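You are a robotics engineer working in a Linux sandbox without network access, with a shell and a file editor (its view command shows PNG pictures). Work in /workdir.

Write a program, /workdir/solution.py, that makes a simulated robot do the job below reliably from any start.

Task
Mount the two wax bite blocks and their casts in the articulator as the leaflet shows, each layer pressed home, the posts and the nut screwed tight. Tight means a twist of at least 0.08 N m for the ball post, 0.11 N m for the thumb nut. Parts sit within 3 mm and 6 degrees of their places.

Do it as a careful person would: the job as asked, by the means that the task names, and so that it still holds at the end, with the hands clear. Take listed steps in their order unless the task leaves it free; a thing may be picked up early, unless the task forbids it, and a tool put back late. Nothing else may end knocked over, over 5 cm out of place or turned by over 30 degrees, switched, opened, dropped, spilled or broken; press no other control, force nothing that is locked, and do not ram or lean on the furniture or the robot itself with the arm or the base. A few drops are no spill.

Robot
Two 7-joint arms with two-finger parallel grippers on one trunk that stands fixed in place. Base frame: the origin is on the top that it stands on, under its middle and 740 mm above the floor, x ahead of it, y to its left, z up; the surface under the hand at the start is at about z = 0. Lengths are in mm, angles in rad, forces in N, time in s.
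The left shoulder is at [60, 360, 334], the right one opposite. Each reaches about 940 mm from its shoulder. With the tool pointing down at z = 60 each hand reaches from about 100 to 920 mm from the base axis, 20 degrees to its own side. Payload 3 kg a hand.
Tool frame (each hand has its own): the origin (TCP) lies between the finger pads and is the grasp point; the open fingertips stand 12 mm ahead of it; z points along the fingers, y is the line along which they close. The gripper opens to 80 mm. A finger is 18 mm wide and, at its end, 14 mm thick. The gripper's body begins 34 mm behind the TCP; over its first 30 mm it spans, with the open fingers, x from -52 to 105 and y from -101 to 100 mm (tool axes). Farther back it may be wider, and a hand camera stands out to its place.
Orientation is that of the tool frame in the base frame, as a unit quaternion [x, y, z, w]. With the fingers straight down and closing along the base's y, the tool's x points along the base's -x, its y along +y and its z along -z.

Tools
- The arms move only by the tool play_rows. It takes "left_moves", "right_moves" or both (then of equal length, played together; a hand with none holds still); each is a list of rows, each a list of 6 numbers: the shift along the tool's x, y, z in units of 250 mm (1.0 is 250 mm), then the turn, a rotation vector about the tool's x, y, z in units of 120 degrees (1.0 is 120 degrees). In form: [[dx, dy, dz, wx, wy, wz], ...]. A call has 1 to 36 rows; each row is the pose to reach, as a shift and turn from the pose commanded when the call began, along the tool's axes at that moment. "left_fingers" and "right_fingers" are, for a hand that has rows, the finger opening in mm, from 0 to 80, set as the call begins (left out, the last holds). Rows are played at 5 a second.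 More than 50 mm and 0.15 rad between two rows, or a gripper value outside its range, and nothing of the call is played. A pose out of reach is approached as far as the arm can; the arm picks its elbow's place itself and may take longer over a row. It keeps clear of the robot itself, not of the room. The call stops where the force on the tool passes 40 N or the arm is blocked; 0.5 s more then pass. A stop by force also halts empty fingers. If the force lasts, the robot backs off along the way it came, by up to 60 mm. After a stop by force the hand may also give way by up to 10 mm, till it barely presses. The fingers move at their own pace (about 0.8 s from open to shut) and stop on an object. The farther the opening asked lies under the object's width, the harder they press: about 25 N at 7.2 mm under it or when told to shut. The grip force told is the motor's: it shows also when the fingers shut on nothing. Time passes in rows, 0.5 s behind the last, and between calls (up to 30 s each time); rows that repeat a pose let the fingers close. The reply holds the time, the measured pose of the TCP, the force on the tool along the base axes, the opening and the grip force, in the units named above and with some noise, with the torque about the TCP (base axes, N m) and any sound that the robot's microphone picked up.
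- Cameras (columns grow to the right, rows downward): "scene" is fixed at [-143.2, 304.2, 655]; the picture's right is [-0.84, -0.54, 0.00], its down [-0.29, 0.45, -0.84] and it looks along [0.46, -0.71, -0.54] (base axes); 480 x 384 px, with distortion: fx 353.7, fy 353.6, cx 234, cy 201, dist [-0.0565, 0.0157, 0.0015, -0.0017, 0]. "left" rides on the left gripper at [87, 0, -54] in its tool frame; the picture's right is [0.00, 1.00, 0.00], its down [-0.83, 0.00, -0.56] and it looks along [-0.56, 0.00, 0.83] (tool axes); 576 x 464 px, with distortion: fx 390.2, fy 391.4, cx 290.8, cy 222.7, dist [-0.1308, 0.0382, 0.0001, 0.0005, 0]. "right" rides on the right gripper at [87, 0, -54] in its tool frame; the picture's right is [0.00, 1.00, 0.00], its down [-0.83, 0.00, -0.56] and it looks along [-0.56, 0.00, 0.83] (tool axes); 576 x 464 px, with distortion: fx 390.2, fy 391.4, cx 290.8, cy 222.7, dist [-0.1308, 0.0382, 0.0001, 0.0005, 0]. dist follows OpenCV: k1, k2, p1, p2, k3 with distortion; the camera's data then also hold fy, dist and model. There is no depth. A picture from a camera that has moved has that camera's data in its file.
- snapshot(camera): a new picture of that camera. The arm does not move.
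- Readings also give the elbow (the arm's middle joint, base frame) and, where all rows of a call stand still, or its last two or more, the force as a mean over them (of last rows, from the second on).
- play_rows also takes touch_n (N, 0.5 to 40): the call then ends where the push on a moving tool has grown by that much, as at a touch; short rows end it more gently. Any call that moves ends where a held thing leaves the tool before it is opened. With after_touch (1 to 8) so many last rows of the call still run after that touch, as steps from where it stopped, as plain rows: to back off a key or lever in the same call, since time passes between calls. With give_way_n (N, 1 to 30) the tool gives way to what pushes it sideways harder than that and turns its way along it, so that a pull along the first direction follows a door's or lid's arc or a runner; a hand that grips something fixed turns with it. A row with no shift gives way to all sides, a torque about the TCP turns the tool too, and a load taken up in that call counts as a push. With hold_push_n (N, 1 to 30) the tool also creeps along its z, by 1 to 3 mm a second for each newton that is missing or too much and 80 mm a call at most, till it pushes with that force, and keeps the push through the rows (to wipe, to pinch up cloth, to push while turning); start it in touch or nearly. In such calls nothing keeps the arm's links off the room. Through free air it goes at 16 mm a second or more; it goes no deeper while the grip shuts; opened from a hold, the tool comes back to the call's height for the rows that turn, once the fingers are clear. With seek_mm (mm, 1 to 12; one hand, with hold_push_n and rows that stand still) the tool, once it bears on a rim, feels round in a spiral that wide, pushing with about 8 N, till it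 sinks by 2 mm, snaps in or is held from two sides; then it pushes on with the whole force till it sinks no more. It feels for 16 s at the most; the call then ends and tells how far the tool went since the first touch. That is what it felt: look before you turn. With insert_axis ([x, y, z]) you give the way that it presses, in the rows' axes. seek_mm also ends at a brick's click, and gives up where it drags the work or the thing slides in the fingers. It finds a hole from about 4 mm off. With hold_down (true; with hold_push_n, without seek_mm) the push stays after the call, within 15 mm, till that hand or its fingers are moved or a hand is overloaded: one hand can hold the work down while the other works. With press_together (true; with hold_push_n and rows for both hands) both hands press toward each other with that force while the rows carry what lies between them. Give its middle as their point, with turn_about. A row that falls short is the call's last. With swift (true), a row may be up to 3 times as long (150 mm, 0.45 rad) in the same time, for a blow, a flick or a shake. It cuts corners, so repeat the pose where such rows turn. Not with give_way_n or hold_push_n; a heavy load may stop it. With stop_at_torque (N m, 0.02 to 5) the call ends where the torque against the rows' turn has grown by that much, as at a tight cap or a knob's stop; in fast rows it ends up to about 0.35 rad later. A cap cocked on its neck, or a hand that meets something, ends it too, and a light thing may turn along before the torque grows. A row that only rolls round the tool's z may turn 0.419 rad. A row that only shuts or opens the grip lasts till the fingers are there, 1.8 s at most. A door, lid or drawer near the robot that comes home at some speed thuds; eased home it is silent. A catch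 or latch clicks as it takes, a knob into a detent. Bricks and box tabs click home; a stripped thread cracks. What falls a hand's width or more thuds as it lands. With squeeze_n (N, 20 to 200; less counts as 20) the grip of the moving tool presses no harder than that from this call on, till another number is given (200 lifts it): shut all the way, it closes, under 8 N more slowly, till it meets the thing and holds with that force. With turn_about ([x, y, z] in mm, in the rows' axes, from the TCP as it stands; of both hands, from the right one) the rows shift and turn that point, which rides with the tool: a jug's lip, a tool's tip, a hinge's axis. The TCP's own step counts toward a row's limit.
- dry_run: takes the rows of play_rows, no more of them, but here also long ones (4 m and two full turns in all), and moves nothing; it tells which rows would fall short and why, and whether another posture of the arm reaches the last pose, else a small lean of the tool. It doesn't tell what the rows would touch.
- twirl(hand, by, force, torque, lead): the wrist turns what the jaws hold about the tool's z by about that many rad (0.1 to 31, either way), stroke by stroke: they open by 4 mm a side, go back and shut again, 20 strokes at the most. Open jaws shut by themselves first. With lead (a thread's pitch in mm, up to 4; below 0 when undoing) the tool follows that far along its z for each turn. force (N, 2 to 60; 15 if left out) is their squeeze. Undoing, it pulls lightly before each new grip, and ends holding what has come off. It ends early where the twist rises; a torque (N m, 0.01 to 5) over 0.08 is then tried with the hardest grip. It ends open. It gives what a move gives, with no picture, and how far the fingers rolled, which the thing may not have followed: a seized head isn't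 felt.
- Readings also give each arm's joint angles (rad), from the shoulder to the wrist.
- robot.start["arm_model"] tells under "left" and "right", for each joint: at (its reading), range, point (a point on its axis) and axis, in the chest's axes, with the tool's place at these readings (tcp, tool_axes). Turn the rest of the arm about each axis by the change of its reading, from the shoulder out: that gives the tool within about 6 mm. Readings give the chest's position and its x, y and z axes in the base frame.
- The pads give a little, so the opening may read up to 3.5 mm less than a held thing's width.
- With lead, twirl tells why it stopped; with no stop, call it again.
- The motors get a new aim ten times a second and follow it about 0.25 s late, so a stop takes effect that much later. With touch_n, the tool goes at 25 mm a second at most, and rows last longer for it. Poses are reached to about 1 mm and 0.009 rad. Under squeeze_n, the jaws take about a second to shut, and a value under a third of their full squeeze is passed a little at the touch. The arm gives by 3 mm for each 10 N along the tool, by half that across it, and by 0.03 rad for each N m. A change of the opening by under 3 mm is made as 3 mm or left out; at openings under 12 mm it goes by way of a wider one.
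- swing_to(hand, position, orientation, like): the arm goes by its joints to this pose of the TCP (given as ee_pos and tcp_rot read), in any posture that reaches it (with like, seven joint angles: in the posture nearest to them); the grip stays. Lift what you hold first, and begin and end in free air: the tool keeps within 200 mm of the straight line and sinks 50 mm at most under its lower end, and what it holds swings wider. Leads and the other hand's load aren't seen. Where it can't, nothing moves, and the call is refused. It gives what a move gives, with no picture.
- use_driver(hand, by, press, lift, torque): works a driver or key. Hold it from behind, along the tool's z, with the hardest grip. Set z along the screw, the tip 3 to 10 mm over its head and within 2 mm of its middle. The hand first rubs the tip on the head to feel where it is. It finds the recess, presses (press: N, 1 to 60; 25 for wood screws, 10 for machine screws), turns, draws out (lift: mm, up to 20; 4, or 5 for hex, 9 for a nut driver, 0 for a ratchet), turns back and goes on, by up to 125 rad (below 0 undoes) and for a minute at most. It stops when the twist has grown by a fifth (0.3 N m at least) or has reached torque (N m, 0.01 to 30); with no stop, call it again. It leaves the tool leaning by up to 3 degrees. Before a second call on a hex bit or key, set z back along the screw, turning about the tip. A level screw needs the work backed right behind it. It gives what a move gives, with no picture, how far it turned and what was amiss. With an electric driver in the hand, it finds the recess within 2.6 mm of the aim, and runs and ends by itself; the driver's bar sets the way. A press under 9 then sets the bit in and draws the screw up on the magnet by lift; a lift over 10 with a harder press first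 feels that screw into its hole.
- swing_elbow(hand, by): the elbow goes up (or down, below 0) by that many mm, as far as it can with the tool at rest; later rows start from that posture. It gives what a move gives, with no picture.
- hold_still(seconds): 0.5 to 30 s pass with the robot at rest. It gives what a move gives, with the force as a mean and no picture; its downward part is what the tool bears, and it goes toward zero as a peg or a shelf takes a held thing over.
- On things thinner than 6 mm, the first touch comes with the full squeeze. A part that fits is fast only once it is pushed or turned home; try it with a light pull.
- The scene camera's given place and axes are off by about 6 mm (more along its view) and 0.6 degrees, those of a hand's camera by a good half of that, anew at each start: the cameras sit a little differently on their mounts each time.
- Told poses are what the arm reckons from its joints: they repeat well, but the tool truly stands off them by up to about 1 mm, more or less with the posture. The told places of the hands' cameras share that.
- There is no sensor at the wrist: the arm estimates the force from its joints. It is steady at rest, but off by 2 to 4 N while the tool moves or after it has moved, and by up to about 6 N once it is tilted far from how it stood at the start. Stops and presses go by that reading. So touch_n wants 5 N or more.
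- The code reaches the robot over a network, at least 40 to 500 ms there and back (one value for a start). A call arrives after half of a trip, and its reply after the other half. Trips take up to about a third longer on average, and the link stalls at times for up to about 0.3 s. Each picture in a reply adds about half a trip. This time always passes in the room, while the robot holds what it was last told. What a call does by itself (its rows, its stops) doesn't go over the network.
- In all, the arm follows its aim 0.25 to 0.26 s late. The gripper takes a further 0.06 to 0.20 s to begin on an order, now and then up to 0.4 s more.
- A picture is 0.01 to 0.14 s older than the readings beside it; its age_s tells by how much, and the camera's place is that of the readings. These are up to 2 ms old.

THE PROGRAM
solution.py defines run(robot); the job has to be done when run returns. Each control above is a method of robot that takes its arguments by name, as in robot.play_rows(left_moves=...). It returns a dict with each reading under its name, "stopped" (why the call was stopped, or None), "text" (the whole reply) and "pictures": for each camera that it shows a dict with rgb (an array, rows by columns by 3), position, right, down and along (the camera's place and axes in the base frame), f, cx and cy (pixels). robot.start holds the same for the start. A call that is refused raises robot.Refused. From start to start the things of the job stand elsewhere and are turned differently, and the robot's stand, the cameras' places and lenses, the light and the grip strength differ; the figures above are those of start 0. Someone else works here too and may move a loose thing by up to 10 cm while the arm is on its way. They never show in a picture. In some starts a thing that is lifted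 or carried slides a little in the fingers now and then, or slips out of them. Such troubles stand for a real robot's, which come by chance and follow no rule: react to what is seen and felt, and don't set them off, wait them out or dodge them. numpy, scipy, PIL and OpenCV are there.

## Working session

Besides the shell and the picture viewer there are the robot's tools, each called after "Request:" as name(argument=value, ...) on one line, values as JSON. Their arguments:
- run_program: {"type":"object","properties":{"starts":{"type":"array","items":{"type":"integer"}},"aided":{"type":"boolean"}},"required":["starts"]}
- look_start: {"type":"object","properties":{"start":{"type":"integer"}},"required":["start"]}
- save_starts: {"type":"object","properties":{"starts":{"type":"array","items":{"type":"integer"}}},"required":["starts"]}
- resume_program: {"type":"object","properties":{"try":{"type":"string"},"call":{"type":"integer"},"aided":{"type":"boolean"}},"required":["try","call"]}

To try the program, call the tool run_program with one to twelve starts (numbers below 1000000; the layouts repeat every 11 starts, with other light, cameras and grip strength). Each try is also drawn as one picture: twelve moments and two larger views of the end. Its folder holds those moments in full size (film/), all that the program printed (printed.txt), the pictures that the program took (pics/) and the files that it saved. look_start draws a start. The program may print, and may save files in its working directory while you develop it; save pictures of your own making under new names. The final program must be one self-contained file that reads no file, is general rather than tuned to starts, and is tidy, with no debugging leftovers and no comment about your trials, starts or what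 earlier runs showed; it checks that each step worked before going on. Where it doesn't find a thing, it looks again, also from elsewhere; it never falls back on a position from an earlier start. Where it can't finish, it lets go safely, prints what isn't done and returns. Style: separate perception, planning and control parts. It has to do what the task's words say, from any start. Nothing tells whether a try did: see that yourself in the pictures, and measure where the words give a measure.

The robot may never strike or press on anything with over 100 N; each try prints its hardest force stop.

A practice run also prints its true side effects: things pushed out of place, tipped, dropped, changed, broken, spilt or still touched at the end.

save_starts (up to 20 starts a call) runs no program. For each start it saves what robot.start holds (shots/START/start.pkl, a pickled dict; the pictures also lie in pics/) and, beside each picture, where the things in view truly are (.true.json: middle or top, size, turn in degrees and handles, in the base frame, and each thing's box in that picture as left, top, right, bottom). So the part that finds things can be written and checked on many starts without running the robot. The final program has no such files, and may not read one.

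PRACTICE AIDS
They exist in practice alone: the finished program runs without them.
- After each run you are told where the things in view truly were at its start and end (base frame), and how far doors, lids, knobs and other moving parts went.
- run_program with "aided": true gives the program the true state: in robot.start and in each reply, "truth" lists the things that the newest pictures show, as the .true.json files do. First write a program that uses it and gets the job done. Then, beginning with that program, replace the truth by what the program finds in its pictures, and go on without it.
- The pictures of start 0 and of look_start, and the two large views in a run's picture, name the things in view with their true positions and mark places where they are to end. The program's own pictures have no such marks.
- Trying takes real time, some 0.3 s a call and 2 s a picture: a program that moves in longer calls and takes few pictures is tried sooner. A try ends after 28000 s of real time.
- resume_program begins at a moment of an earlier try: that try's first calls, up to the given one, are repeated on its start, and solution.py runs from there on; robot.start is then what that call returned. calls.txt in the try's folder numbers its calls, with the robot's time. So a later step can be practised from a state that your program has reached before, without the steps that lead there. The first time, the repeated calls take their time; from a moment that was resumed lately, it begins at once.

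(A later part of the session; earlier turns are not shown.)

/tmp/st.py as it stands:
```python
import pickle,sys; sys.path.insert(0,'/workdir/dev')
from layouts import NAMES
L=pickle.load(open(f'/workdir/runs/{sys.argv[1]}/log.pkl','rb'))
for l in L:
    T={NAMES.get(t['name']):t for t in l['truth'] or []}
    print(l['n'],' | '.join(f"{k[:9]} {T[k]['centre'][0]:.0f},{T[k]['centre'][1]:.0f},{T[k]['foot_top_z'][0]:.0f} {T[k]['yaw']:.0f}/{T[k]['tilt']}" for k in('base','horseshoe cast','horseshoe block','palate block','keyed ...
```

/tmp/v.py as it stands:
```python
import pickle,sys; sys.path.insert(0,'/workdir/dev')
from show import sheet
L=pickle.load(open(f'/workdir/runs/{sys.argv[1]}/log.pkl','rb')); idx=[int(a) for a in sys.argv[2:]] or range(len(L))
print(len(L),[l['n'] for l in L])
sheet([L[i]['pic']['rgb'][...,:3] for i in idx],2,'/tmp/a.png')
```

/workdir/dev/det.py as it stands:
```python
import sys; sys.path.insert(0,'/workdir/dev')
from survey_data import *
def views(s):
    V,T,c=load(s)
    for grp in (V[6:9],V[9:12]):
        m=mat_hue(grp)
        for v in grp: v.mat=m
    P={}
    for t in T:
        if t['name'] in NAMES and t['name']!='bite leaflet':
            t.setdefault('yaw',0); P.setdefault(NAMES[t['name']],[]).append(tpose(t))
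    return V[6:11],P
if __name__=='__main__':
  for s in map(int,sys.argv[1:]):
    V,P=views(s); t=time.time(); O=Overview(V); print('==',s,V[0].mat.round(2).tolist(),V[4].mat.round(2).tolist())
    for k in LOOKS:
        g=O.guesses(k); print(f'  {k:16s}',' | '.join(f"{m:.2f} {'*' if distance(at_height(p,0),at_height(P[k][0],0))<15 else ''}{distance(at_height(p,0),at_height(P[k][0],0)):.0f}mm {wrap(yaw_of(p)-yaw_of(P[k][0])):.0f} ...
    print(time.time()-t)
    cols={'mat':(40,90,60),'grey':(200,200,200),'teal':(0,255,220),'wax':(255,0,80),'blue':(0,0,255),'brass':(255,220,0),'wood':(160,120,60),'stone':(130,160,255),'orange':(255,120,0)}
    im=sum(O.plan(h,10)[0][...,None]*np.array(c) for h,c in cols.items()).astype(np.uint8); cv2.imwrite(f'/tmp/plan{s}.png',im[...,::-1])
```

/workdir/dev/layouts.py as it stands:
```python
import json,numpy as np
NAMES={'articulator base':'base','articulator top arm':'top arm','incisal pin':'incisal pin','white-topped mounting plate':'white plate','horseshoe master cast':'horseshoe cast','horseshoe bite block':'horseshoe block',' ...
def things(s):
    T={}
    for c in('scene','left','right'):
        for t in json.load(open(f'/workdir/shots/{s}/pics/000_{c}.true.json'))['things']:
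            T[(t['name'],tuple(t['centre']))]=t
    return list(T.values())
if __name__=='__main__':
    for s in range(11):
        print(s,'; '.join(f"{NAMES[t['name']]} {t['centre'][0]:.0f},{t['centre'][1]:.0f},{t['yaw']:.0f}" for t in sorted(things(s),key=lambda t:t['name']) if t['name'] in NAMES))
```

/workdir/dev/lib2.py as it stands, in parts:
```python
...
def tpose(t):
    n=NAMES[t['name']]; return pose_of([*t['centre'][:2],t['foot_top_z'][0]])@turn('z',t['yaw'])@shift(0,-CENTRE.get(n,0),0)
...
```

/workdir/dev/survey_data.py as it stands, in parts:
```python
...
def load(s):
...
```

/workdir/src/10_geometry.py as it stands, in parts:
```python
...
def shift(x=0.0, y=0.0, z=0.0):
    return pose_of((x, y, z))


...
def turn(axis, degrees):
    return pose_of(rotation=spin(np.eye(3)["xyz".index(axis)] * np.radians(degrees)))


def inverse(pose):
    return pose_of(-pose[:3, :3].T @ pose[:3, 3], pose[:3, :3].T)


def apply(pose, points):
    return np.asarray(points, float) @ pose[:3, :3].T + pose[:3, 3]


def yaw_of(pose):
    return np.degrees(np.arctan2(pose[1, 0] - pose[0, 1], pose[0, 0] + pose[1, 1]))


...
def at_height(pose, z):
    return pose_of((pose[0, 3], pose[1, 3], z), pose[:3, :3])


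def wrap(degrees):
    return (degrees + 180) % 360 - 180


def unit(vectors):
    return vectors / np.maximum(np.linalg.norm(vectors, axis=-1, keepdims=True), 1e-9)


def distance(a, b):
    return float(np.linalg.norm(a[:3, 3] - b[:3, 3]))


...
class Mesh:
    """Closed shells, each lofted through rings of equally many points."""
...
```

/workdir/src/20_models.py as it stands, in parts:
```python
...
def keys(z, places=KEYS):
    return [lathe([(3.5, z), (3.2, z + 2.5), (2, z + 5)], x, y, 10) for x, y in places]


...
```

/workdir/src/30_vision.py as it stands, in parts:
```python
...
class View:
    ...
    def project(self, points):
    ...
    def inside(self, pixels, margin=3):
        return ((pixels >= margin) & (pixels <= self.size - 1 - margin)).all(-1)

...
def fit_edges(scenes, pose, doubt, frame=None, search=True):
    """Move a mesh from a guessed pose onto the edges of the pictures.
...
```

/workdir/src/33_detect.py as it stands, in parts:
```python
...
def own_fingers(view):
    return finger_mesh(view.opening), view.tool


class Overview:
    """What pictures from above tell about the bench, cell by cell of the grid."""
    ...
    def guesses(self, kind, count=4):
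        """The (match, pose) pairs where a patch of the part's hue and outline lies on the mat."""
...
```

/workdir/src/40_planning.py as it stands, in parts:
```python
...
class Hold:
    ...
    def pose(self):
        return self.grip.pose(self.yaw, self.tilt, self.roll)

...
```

View /tmp/a.png

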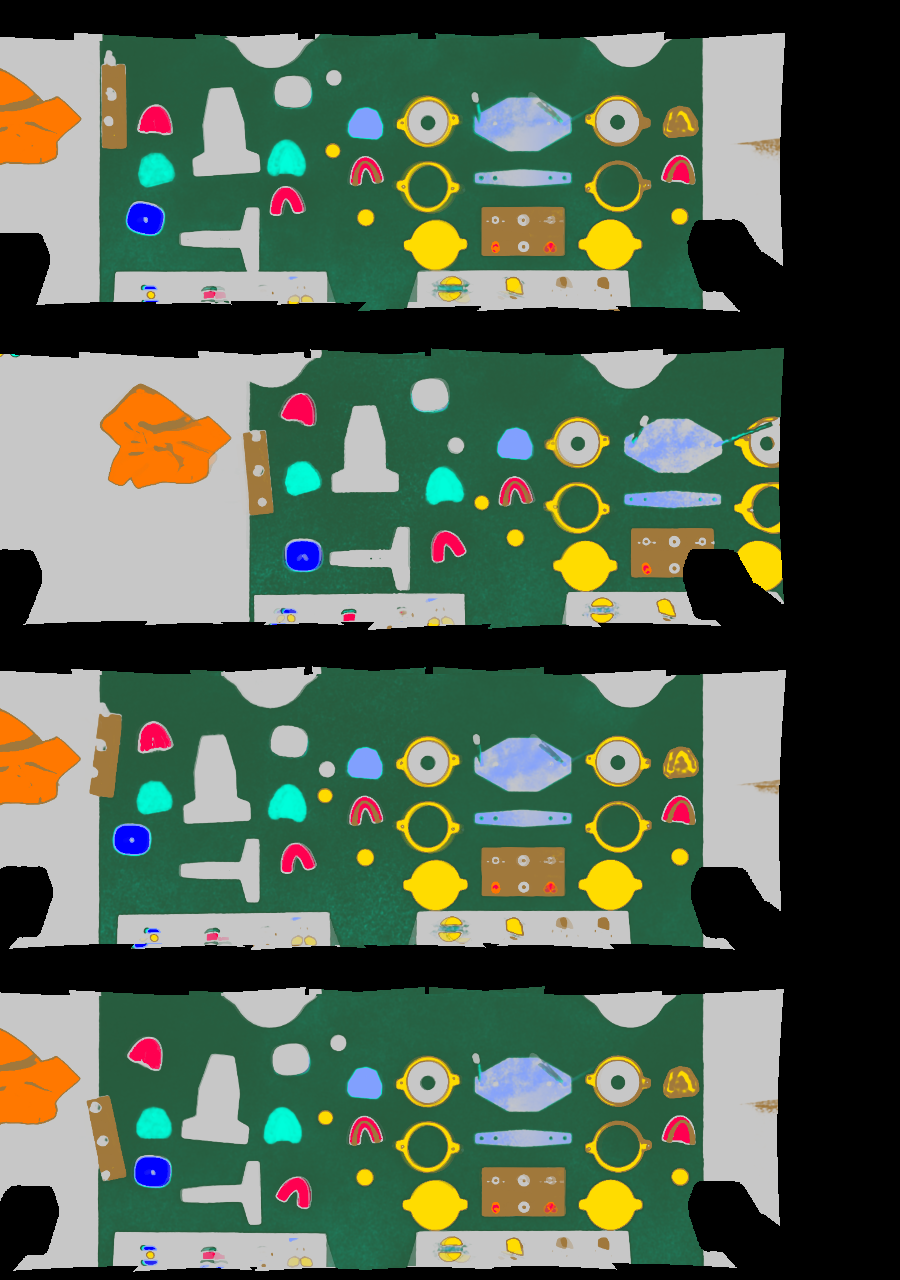

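```bash
cd /workdir; cat > dev/det2.py <<'E'
import sys; sys.path.insert(0,'/workdir/dev')
from det import *
MARK={'white plate':Mesh(*keys(20)),'blue plate':Mesh(*keys(20.2,[(0,18)]))}
def steep(V,pose,n=2):
    V=[v for v in V if v.inside(v.project(pose[:3,3]),10)]
    return sorted(V,key=lambda v:-unit(v.camera[:3,3]-pose[:3,3])[2])[:n]
for s in map(int,sys.argv[1:]):
    V,P=views(s); t=time.time(); O=Overview(V); print('==',s)
    for k in LOOKS:
        o=[]
        for m,p in O.guesses(k,2):
            W=steep(V,p); f=fit_edges([(v,MESHES[k],[own_fingers(v)]) for v in W],p,(3,3,.5,.1,.1,0 if k in ROUND else 5))
            d=distance(at_height(f.pose,0),at_height(P[k][0],0))
            txt=f"{m:.2f} {f.support:.2f}"+(f" * {d:.1f}mm {wrap(yaw_of(f.pose)-yaw_of(P[k][0])):.0f}" if d<15 else '')
            if d<15 and k in MARK:
                q=f.pose if abs(wrap(yaw_of(f.pose)-yaw_of(P[k][0])))<90 else f.pose@turn('z',180)
                txt+=' keys '+' '.join(f"{fit_edges([(v,MARK[k],[own_fingers(v)]) for v in W],q@turn('z',a),(.7,.7,.3,.1,.1,2)).support:.2f}" for a in (0,180))
            if d<15 and k=='rack':
                q=f.pose if abs(wrap(yaw_of(f.pose)-yaw_of(P[k][0])))<90 else f.pose@turn('z',180)
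                for a in (0,180):
                    r=q@turn('z',a); txt+=' |'
                    for kk,y in(('post',-55),('post',0),('incisal pin',52)):
                        g=fit_edges([(v,MESHES[kk],[own_fingers(v),(MESHES['rack'],r)]) for v in steep(V,p,3)],r@shift(0,y,6),(2,2,.5,.5,.5,0))
                        txt+=f' {g.support:.2f}'+(f'({min(np.linalg.norm((g.pose-x)[:2,3]) for x in P[kk]):.1f})' if a==0 else '')
            o.append(txt)
        print(f'  {k:16s}',' | '.join(o))
    print(time.time()-t)
E
(python dev/det2.py 11 12 13 14 15 > /tmp/o1 &) ; python dev/det2.py 16 17 18 19 20 21 > /tmp/o2; cat /tmp/o1 /tmp/o2 | grep -v "^[0-9]" | sort -s -k1,2 | grep -v ==
```

```text
  base             0.80 0.82 * 1.9mm 0 | 0.59 0.22
  base             0.83 0.88 * 1.8mm 0 | 0.57 0.20
  base             0.85 0.86 * 0.4mm -0 | 0.54 0.20
  base             0.85 0.85 * 0.7mm 0 | 0.57 0.24
  base             0.87 0.82 * 1.2mm -0 | 0.58 0.22
  base             0.89 0.86 * 0.5mm -0 | 0.57 0.29
  base             0.90 0.86 * 2.5mm -0 | 0.60 0.23
  base             0.96 0.78 * 1.4mm -0 | 0.57 0.27
  base             0.97 0.85 * 1.6mm 0 | 0.54 0.17
  base             0.98 0.84 * 2.3mm -0 | 0.57 0.25
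  base             0.98 0.83 * 2.5mm -0 | 0.56 0.16
  blue plate       0.86 0.85 * 0.4mm 179 keys 0.00 0.00
  blue plate       0.89 0.85 * 2.1mm -180 keys 0.00 0.00
  blue plate       0.83 0.81 * 1.9mm -180 keys 0.00 0.00
  blue plate       0.81 0.82 * 1.1mm 180 keys 0.00 0.00
  blue plate       0.88 0.85 * 0.3mm 180 keys 0.00 0.00
  blue plate       0.84 0.82 * 2.2mm 180 keys 0.00 0.00
  blue plate       0.88 0.86 * 0.7mm -179 keys 0.00 0.00
  blue plate       0.88 0.88 * 3.1mm -180 keys 0.00 0.00
  blue plate       0.89 0.83 * 1.6mm -180 keys 0.00 0.00
  blue plate       0.84 0.85 * 1.5mm -180 keys 0.00 0.00
  blue plate       0.85 0.82 * 2.8mm 179 keys 0.00 0.00
  horseshoe block  0.90 0.71 * 1.2mm 0 | 0.70 0.54
  horseshoe block  0.86 0.76 * 0.2mm -1 | 0.68 0.47
  horseshoe block  0.88 0.67 * 1.7mm -2 | 0.64 0.49
  horseshoe block  0.87 0.67 * 2.6mm 1 | 0.69 0.49
  horseshoe block  0.90 0.76 * 1.0mm -0 | 0.68 0.52
  horseshoe block  0.84 0.67 * 1.3mm -0 | 0.65 0.52
  horseshoe block  0.86 0.63 * 2.3mm 2 | 0.69 0.53
  horseshoe block  0.88 0.71 * 1.7mm -1 | 0.64 0.56
  horseshoe block  0.90 0.70 * 2.4mm -1 | 0.70 0.58
  horseshoe block  0.91 0.70 * 0.4mm -1 | 0.63 0.48
  horseshoe block  0.81 0.47 * 1.9mm -0 | 0.65 0.51
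  horseshoe cast   0.82 0.70 * 0.9mm -0 | 0.77 0.37
  horseshoe cast   0.87 0.34 | 0.85 0.67 * 1.9mm 0
  horseshoe cast   0.86 0.35 | 0.86 0.65 * 0.7mm 1
  horseshoe cast   0.84 0.40 | 0.82 0.66 * 1.8mm 0
  horseshoe cast   0.84 0.70 * 0.8mm -0 | 0.84 0.33
  horseshoe cast   0.88 0.34 | 0.86 0.66 * 2.7mm -1
  horseshoe cast   0.89 0.35 | 0.87 0.64 * 2.3mm 1
  horseshoe cast   0.86 0.34 | 0.82 0.61 * 1.1mm -0
  horseshoe cast   0.87 0.72 * 1.8mm 0 | 0.82 0.37
  horseshoe cast   0.87 0.70 * 1.0mm -0 | 0.86 0.36
  horseshoe cast   0.87 0.38 | 0.79 0.48 * 1.3mm -5
  incisal table    0.94 0.84 * 1.3mm -80 | 0.70 0.54
  incisal table    0.96 0.86 * 0.6mm -93 | 0.70 0.56
  incisal table    0.96 0.80 * 0.3mm -70 | 0.70 0.42
  incisal table    0.96 0.88 * 1.5mm -115 | 0.70 0.54
  incisal table    0.97 0.75 * 1.3mm -82 | 0.69 0.44
  incisal table    0.97 0.86 * 2.6mm -89 | 0.72 0.48
  incisal table    0.96 0.79 * 2.5mm -104 | 0.71 0.46
  incisal table    0.96 0.84 * 1.6mm -79 | 0.70 0.37
  incisal table    0.97 0.81 * 1.5mm -79 | 0.70 0.53
  incisal table    0.96 0.75 * 0.1mm -76 | 0.70 0.46
  incisal table    0.94 0.65 * 3.0mm -57 | 0.71 0.46
  keyed cast       0.75 0.88 * 0.3mm 1 | 0.63 0.42
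  keyed cast       0.87 0.83 * 2.0mm -0 | 0.62 0.46
  keyed cast       0.87 0.86 * 2.0mm -0 | 0.65 0.44
  keyed cast       0.81 0.85 * 1.3mm 0 | 0.61 0.48
  keyed cast       0.85 0.84 * 0.7mm 0 | 0.64 0.43
  keyed cast       0.88 0.85 * 2.1mm -0 | 0.65 0.44
  keyed cast       0.88 0.83 * 1.1mm 0 | 0.65 0.42
  keyed cast       0.83 0.81 * 3.1mm -0 | 0.62 0.42
  keyed cast       0.85 0.87 * 2.1mm 0 | 0.66 0.48
  keyed cast       0.85 0.83 * 0.6mm -0 | 0.65 0.46
  keyed cast       0.86 0.84 * 1.5mm 0 | 0.60 0.40
  palate block     0.91 0.66 * 0.7mm 0 | 0.71 0.51
  palate block     0.89 0.75 * 2.0mm 0 | 0.67 0.60
  palate block     0.87 0.73 * 1.2mm 0 | 0.73 0.49
  palate block     0.90 0.70 * 1.0mm -0 | 0.70 0.51
  palate block     0.85 0.64 * 0.9mm -0 | 0.71 0.51
  palate block     0.85 0.66 * 1.2mm 0 | 0.67 0.46
  palate block     0.91 0.73 * 1.8mm 0 | 0.72 0.50
  palate block     0.85 0.70 * 3.4mm -1 | 0.70 0.54
  palate block     0.87 0.61 * 1.4mm 0 | 0.70 0.56
  palate block     0.84 0.65 * 1.1mm -1 | 0.75 0.46
  palate block     0.84 0.63 * 1.8mm 0 | 0.66 0.47
  rack             0.56 0.86 * 1.6mm -180 | 0.72(1.6) 0.65(1.2) 0.79(2.2) | 0.41 0.65 0.40 | 0.55 0.42
  rack             0.58 0.89 * 1.3mm -179 | 0.75(1.6) 0.72(1.2) 0.89(2.5) | 0.36 0.74 0.44 | 0.57 0.38
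  rack             0.58 0.86 * 1.4mm 180 | 0.72(1.7) 0.70(1.1) 0.89(3.0) | 0.39 0.71 0.51 | 0.58 0.40
  rack             0.63 0.72 * 0.4mm -180 | 0.82(0.9) 0.76(0.5) 0.96(3.4) | 0.53 0.77 0.48 | 0.49 0.32
  rack             0.63 0.84 * 1.5mm -180 | 0.74(1.7) 0.67(1.3) 0.88(3.8) | 0.33 0.69 0.40 | 0.53 0.52
  rack             0.64 0.87 * 1.2mm 180 | 0.75(0.8) 0.69(0.9) 0.91(4.1) | 0.40 0.68 0.46 | 0.57 0.55
  rack             0.64 0.88 * 2.0mm 179 | 0.70(1.2) 0.69(2.7) 0.91(2.8) | 0.30 0.69 0.47 | 0.53 0.37
  rack             0.65 0.88 * 2.2mm -180 | 0.74(1.9) 0.69(2.4) 0.91(3.1) | 0.43 0.69 0.48 | 0.51 0.54
  rack             0.65 0.90 * 2.5mm 180 | 0.76(1.8) 0.72(2.7) 0.88(1.0) | 0.44 0.71 0.52 | 0.50 0.61
  rack             0.77 0.84 * 0.5mm -179 | 0.86(1.0) 0.84(0.8) 0.91(2.8) | 0.44 0.82 0.45 | 0.52 0.60
  rack             0.77 0.91 * 2.7mm 180 | 0.71(2.6) 0.70(2.7) 0.91(2.1) | 0.43 0.73 0.45 | 0.54 0.50
  thumb nut        0.96 0.90 * 0.9mm -99 | 0.86 0.39
  thumb nut        0.98 0.81 * 0.7mm -108 | 0.82 0.44
  thumb nut        0.97 0.86 * 0.6mm -88 | 0.81 0.41
  thumb nut        0.98 0.90 * 2.3mm -90 | 0.83 0.42
  thumb nut        0.96 0.90 * 1.1mm -95 | 0.83 0.39
  thumb nut        0.98 0.89 * 2.2mm -86 | 0.82 0.43
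  thumb nut        0.92 0.60 * 3.8mm -102 | 0.81 0.42
  thumb nut        0.97 0.93 * 1.1mm -111 | 0.82 0.40
  thumb nut        0.98 0.88 * 1.1mm -79 | 0.82 0.40
  thumb nut        0.96 0.90 * 1.4mm -82 | 0.81 0.41
  thumb nut        0.95 0.60 * 1.8mm -81 | 0.83 0.42
  top arm          0.91 0.84 * 0.5mm -0 | 0.54 0.29
  top arm          0.92 0.94 * 2.1mm -0 | 0.54 0.31
  top arm          0.96 0.84 * 1.5mm -0 | 0.52 0.32
  top arm          0.92 0.83 * 1.4mm 0 | 0.54 0.47
  top arm          0.97 0.92 * 0.9mm 0 | 0.53 0.28
  top arm          0.92 0.87 * 2.2mm -0 | 0.54 0.44
  top arm          0.92 0.86 * 1.4mm 0 | 0.54 0.28
  top arm          0.96 0.74 * 1.8mm -0 | 0.53 0.35
  top arm          0.95 0.86 * 2.0mm -0 | 0.53 0.29
  top arm          0.97 0.91 * 1.1mm -0 | 0.53 0.30
  top arm          0.97 0.85 * 2.9mm -0 | 0.53 0.27
  white plate      0.90 0.66 * 0.4mm 179 keys 0.52 0.08 | 0.62 0.23
  white plate      0.90 0.69 * 1.5mm 179 keys 0.61 0.10 | 0.62 0.26
  white plate      0.84 0.62 * 0.9mm -177 keys 0.59 0.12 | 0.62 0.26
  white plate      0.88 0.68 * 1.3mm 179 keys 0.56 0.12 | 0.62 0.23
  white plate      0.92 0.69 * 0.6mm 179 keys 0.54 0.13 | 0.62 0.22
  white plate      0.86 0.71 * 2.7mm 179 keys 0.60 0.10 | 0.62 0.22
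  white plate      0.86 0.48 * 2.4mm 172 keys 0.54 0.11 | 0.62 0.22
  white plate      0.87 0.69 * 1.3mm 180 keys 0.61 0.14 | 0.62 0.24
  white plate      0.92 0.69 * 1.2mm 179 keys 0.58 0.09 | 0.63 0.22
  white plate      0.89 0.64 * 1.1mm -179 keys 0.57 0.12 | 0.62 0.27
  white plate      0.81 0.55 * 2.3mm -180 keys 0.45 0.10 | 0.62 0.31
```

```bash
cd /workdir; tail -42 runs/030_start3/printed.txt | cut -c1-330; python /tmp/st.py 030_start3 | tail -5; python - <<'E'
import sys; sys.path.insert(0,'/workdir/dev')
from survey_data import *
for s in range(11,22):
    V,T,c=load(s); P={t['name']:t for t in T}; p=P['incisal pin']; r=P['post holder']
    print(s,apply(inverse(tpose(r)),p['centre']),p.get('tilt'),p['size'],p['foot_top_z'],[t.get('tilt') for t in T if t['name']=='ball post'])
E
python /tmp/v.py 030_start3 -3 -2 -1
```

```text
      fit measure_held s=0.83 n=103 d=[ 1.  -0.1  0.7  0.1 -0.5 -0.4] sd=[0.1 0.2 0.2 1.  1.3 1.1]
      fit locate_articulator s=0.62 n=1529 d=[-0.6  0.7  0.5  0.3  0.1 -0.7] sd=[0.1 0.1 0.1 0.  0.  0.1]
[364]    ! heard: snap
[364]    press over floor 7.7:0(1) 6.5:1(0) 5.5:0(2) 4.9:4(1) 4.8:6(1) 4.8:9(1) 4.7:12(0) 4.6:14(1) 3.6:18(3)
   TRUE incisal table [ -0.4 -68.4  13.    0.    0.  103. ] tilt 0 [13.0, 26.0]
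[368] bring top arm
[368] for_mounting top arm . -> <0.0 l w32 y90 t0 r0 > l w32 y90 t0 r0 @[ 306.  -163.6  119.9] -97> 1s
[368] take top arm l w32 y90 t0 r0
      fit locate s=0.96 n=520 d=[ 0.5  0.  -0.2  0.  -0.   0.1] sd=[0.  0.1 0.1 0.1 0.1 0. ]
[376]    grasp w=31.6 f=31.6
[380] put_on left l w32 y90 t0 r0
      fit measure_held s=0.93 n=493 d=[-0.  -0.2 -0.2  0.1 -0.1 -0.1] sd=[0.1 0.  0.1 0.1 0.1 0. ]
      fit locate_articulator s=0.76 n=288 d=[-0.6  0.1 -0.3  0.1  0.   0.6] sd=[0.1 0.2 0.1 0.1 0.1 0. ]
[408]    press over floor 19.3:0(1) 17.9:0(1) 17.2:-0(1) 15.6:-1(0) 14.5:1(1) 13.5:1(1) 12.0:2(1) 10.5:1(1) 9.7:1(1) 8.2:1(0) 7.4:1(0) 5.8:1(0) 5.0:1(1) 3.6:2(1) 3.4:3(1) 3.3:6(1) 3.3:8(2) 3.3:12(1) 3.3:14(1) 3.2:16(2) 3.3:17(1) 3.2:19(1) 3.3:22(1)
   TRUE top arm [ -0.2  -0.5 119.    0.    0.    0. ] tilt 0 [119.0, 137.0]
[412] bring thumb nut
[412] for_mounting thumb nut . -> <0.0 l w26 y180 t0 r0 > l w26 y250 t0 r0 @[ 305.7 -163.   136.6] -96> 3s
[412] take thumb nut l w26 y180 t0 r0
      fit locate s=0.95 n=138 d=[ 0.5  0.7  0.2  0.  -0.   0. ] sd=[0.2 0.  0.2 0.1 0.1 0. ]
[419]    grasp w=25.2 f=30.7
[422] put_on left l w26 y250 t0 r0
      fit measure_held s=0.96 n=162 d=[ 0.4 -0.7 -0.7 -0.8  0.3 -0.3] sd=[0.2 0.  0.1 0.2 0.2 1.2]
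      fit locate_articulator s=0.78 n=1064 d=[ 0.2  0.2 -0.4  0.  -0.1  0.5] sd=[0.2 0.1 0.1 0.  0.1 0.1]
[432]    press over floor 12.5:2(1) 10.2:0(1) 10.1:2(1) 10.0:4(1) 10.0:7(2)
   TRUE thumb nut [ -0.4  -1.  142.    0.    0.   71. ] tilt 0 [142.0, 157.0]
[436] tighten thumb nut
   turning left 310 90
      fit locate s=0.88 n=138 d=[ 0.5  0.2  2.8 -0.   0.  -0. ] sd=[0.2 0.1 0.2 0.1 0.1 0. ]
   TRUE thumb nut [ -0.5  -0.  138.    0.    0.  153. ] tilt 0 [138.0, 153.0]
[480] bring incisal pin
[480] for_mounting incisal pin . -> <0.2 l w14 y190 t10 r0 > l w14 y30 t10 r0 @[ 239.1 -156.5   25.1] -96> 5s
[480] take incisal pin l w14 y190 t10 r0
      fit locate s=0.84 n=111 d=[ 4.   5.5 -0.8  4.1 -2.3 -0. ] sd=[1.  0.3 0.4 0.2 0.5 0. ]
[486]    grasp w=12.9 f=30.4
[488] put_on left l w14 y30 t10 r0
      fit measure_held s=0.80 n=164 d=[ 1.5  0.6 -0.9  0.2 -1.1  0.2] sd=[0.3 0.1 0.2 0.3 0.1 1.5]
      fit locate_articulator s=0.71 n=1359 d=[-0.3 -0.1  0.7 -0.2  0.2 -0.2] sd=[0.1 0.2 0.3 0.1 0.1 0.1]
[496]    ! heard: pop
[496]    press over floor 9.1:2(0) 7.7:3(1) 7.2:3(1)
[497]    ! heard: snap, snap | stopped in row 2 (left hand): the force on the tool changed by as much as was asked; the commanded pose now lies on the row's line, as far along as the tool got
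[557]    press over floor 108.8:-0(1) 107.8:-0(2) 106.7:0(2) 105.7:0(2) 104.5:1(1) 102.0:0(1) 100.9:0(1) 100.1:0(2) 98.8:0(2) 97.7:1(2) 96.8:1(2) 95.5:0(2) 94.4:-0(2) 93.3:-1(2) 91.9:-0(2) 90.7:-0(2) 89.6:-0(2) 88.4:1(2) 86.8:1(2) 85.8:1(2) 84.7:1(2) 83.1:1(2) 82.2:1(2) 80.8:0(2) 79.6:0(1) 78.5:0(1) 77.6:-0(2) 76.3:-0(1) 75.2:-1
   TRUE incisal pin [  -0.4  -68.4   26.    -0.    -0.  -162. ] tilt 0 [26.0, 153.0]
438 base 302,-163,0 -96/0 | horseshoe 306,-163,33 -96/0 | horseshoe 299,-162,53 -98/0 | palate bl 300,-162,74 -99/0 | keyed cas 305,-163,87 -97/0 | blue plat 306,-163,108 -97/0 | top arm 303,-163,119 -96/0 | thumb nut 306,-163,142 -25/0
480 base 302,-163,0 -96/0 | horseshoe 306,-163,33 -96/0 | horseshoe 301,-162,53 -101/0 | palate bl 301,-162,74 -102/0 | keyed cas 306,-163,87 -101/0 | blue plat 307,-163,108 -100/0 | top arm 304,-164,119 -96/0 | thumb nut 307,-163,138 57/0
483 base 302,-163,0 -96/0 | horseshoe 306,-163,33 -96/0 | horseshoe 301,-162,53 -101/0 | palate bl 301,-162,74 -102/0 | keyed cas 306,-163,87 -101/0 | blue plat 307,-163,108 -100/0 | top arm 304,-164,119 -96/0 | thumb nut 307,-163,138 57/0
490 base 302,-163,0 -96/0 | horseshoe 306,-163,33 -96/0 | horseshoe 301,-162,53 -101/0 | palate bl 301,-162,74 -102/0 | keyed cas 306,-163,87 -101/0 | blue plat 307,-163,108 -100/0 | top arm 304,-164,119 -96/0 | thumb nut 307,-163,138 57/0
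561 base 302,-163,0 -96/0 | horseshoe 306,-163,33 -96/0 | horseshoe 300,-162,54 -100/0 | palate bl 300,-162,74 -101/0 | keyed cas 306,-163,87 -101/0 | blue plat 306,-163,108 -100/0 | top arm 304,-164,119 -96/0 | thumb nut 306,-163,138 57/0
11 [ 0. 52. 69.] 3 [14.0, 14.0, 127.0] [6.0, 133.0] [0, 0]
12 [-0.4 51.2 69. ] 3 [14.0, 14.0, 127.0] [6.0, 133.0] [0, 0]
13 [ 0.5 52.2 69. ] 3 [14.0, 14.0, 127.0] [6.0, 133.0] [0, 0]
14 [ 1.1 51.5 69. ] 3 [14.0, 14.0, 127.0] [6.0, 133.0] [0, 0]
15 [-0.4 52.3 69. ] 3 [14.0, 14.0, 127.0] [6.0, 133.0] [0, 0]
16 [ 0.2 52.  69. ] 3 [14.0, 14.0, 127.0] [6.0, 133.0] [0, 0]
17 [ 0.4 52.2 69. ] 3 [14.0, 14.0, 127.0] [6.0, 133.0] [0, 0]
18 [ 0.7 52.  69. ] 3 [14.0, 14.0, 127.0] [6.0, 133.0] [0, 0]
19 [ 0.8 52.  69. ] 3 [14.0, 14.0, 127.0] [6.0, 133.0] [0, 0]
20 [ 0.4 51.2 69. ] 3 [14.0, 14.0, 127.0] [6.0, 133.0] [0, 0]
21 [ 0.3 51.1 69. ] 3 [14.0, 14.0, 127.0] [6.0, 133.0] [0, 0]
21 [251, 259, 271, 280, 290, 294, 333, 338, 352, 368, 373, 382, 412, 416, 424, 436, 438, 480, 483, 490, 561]
```

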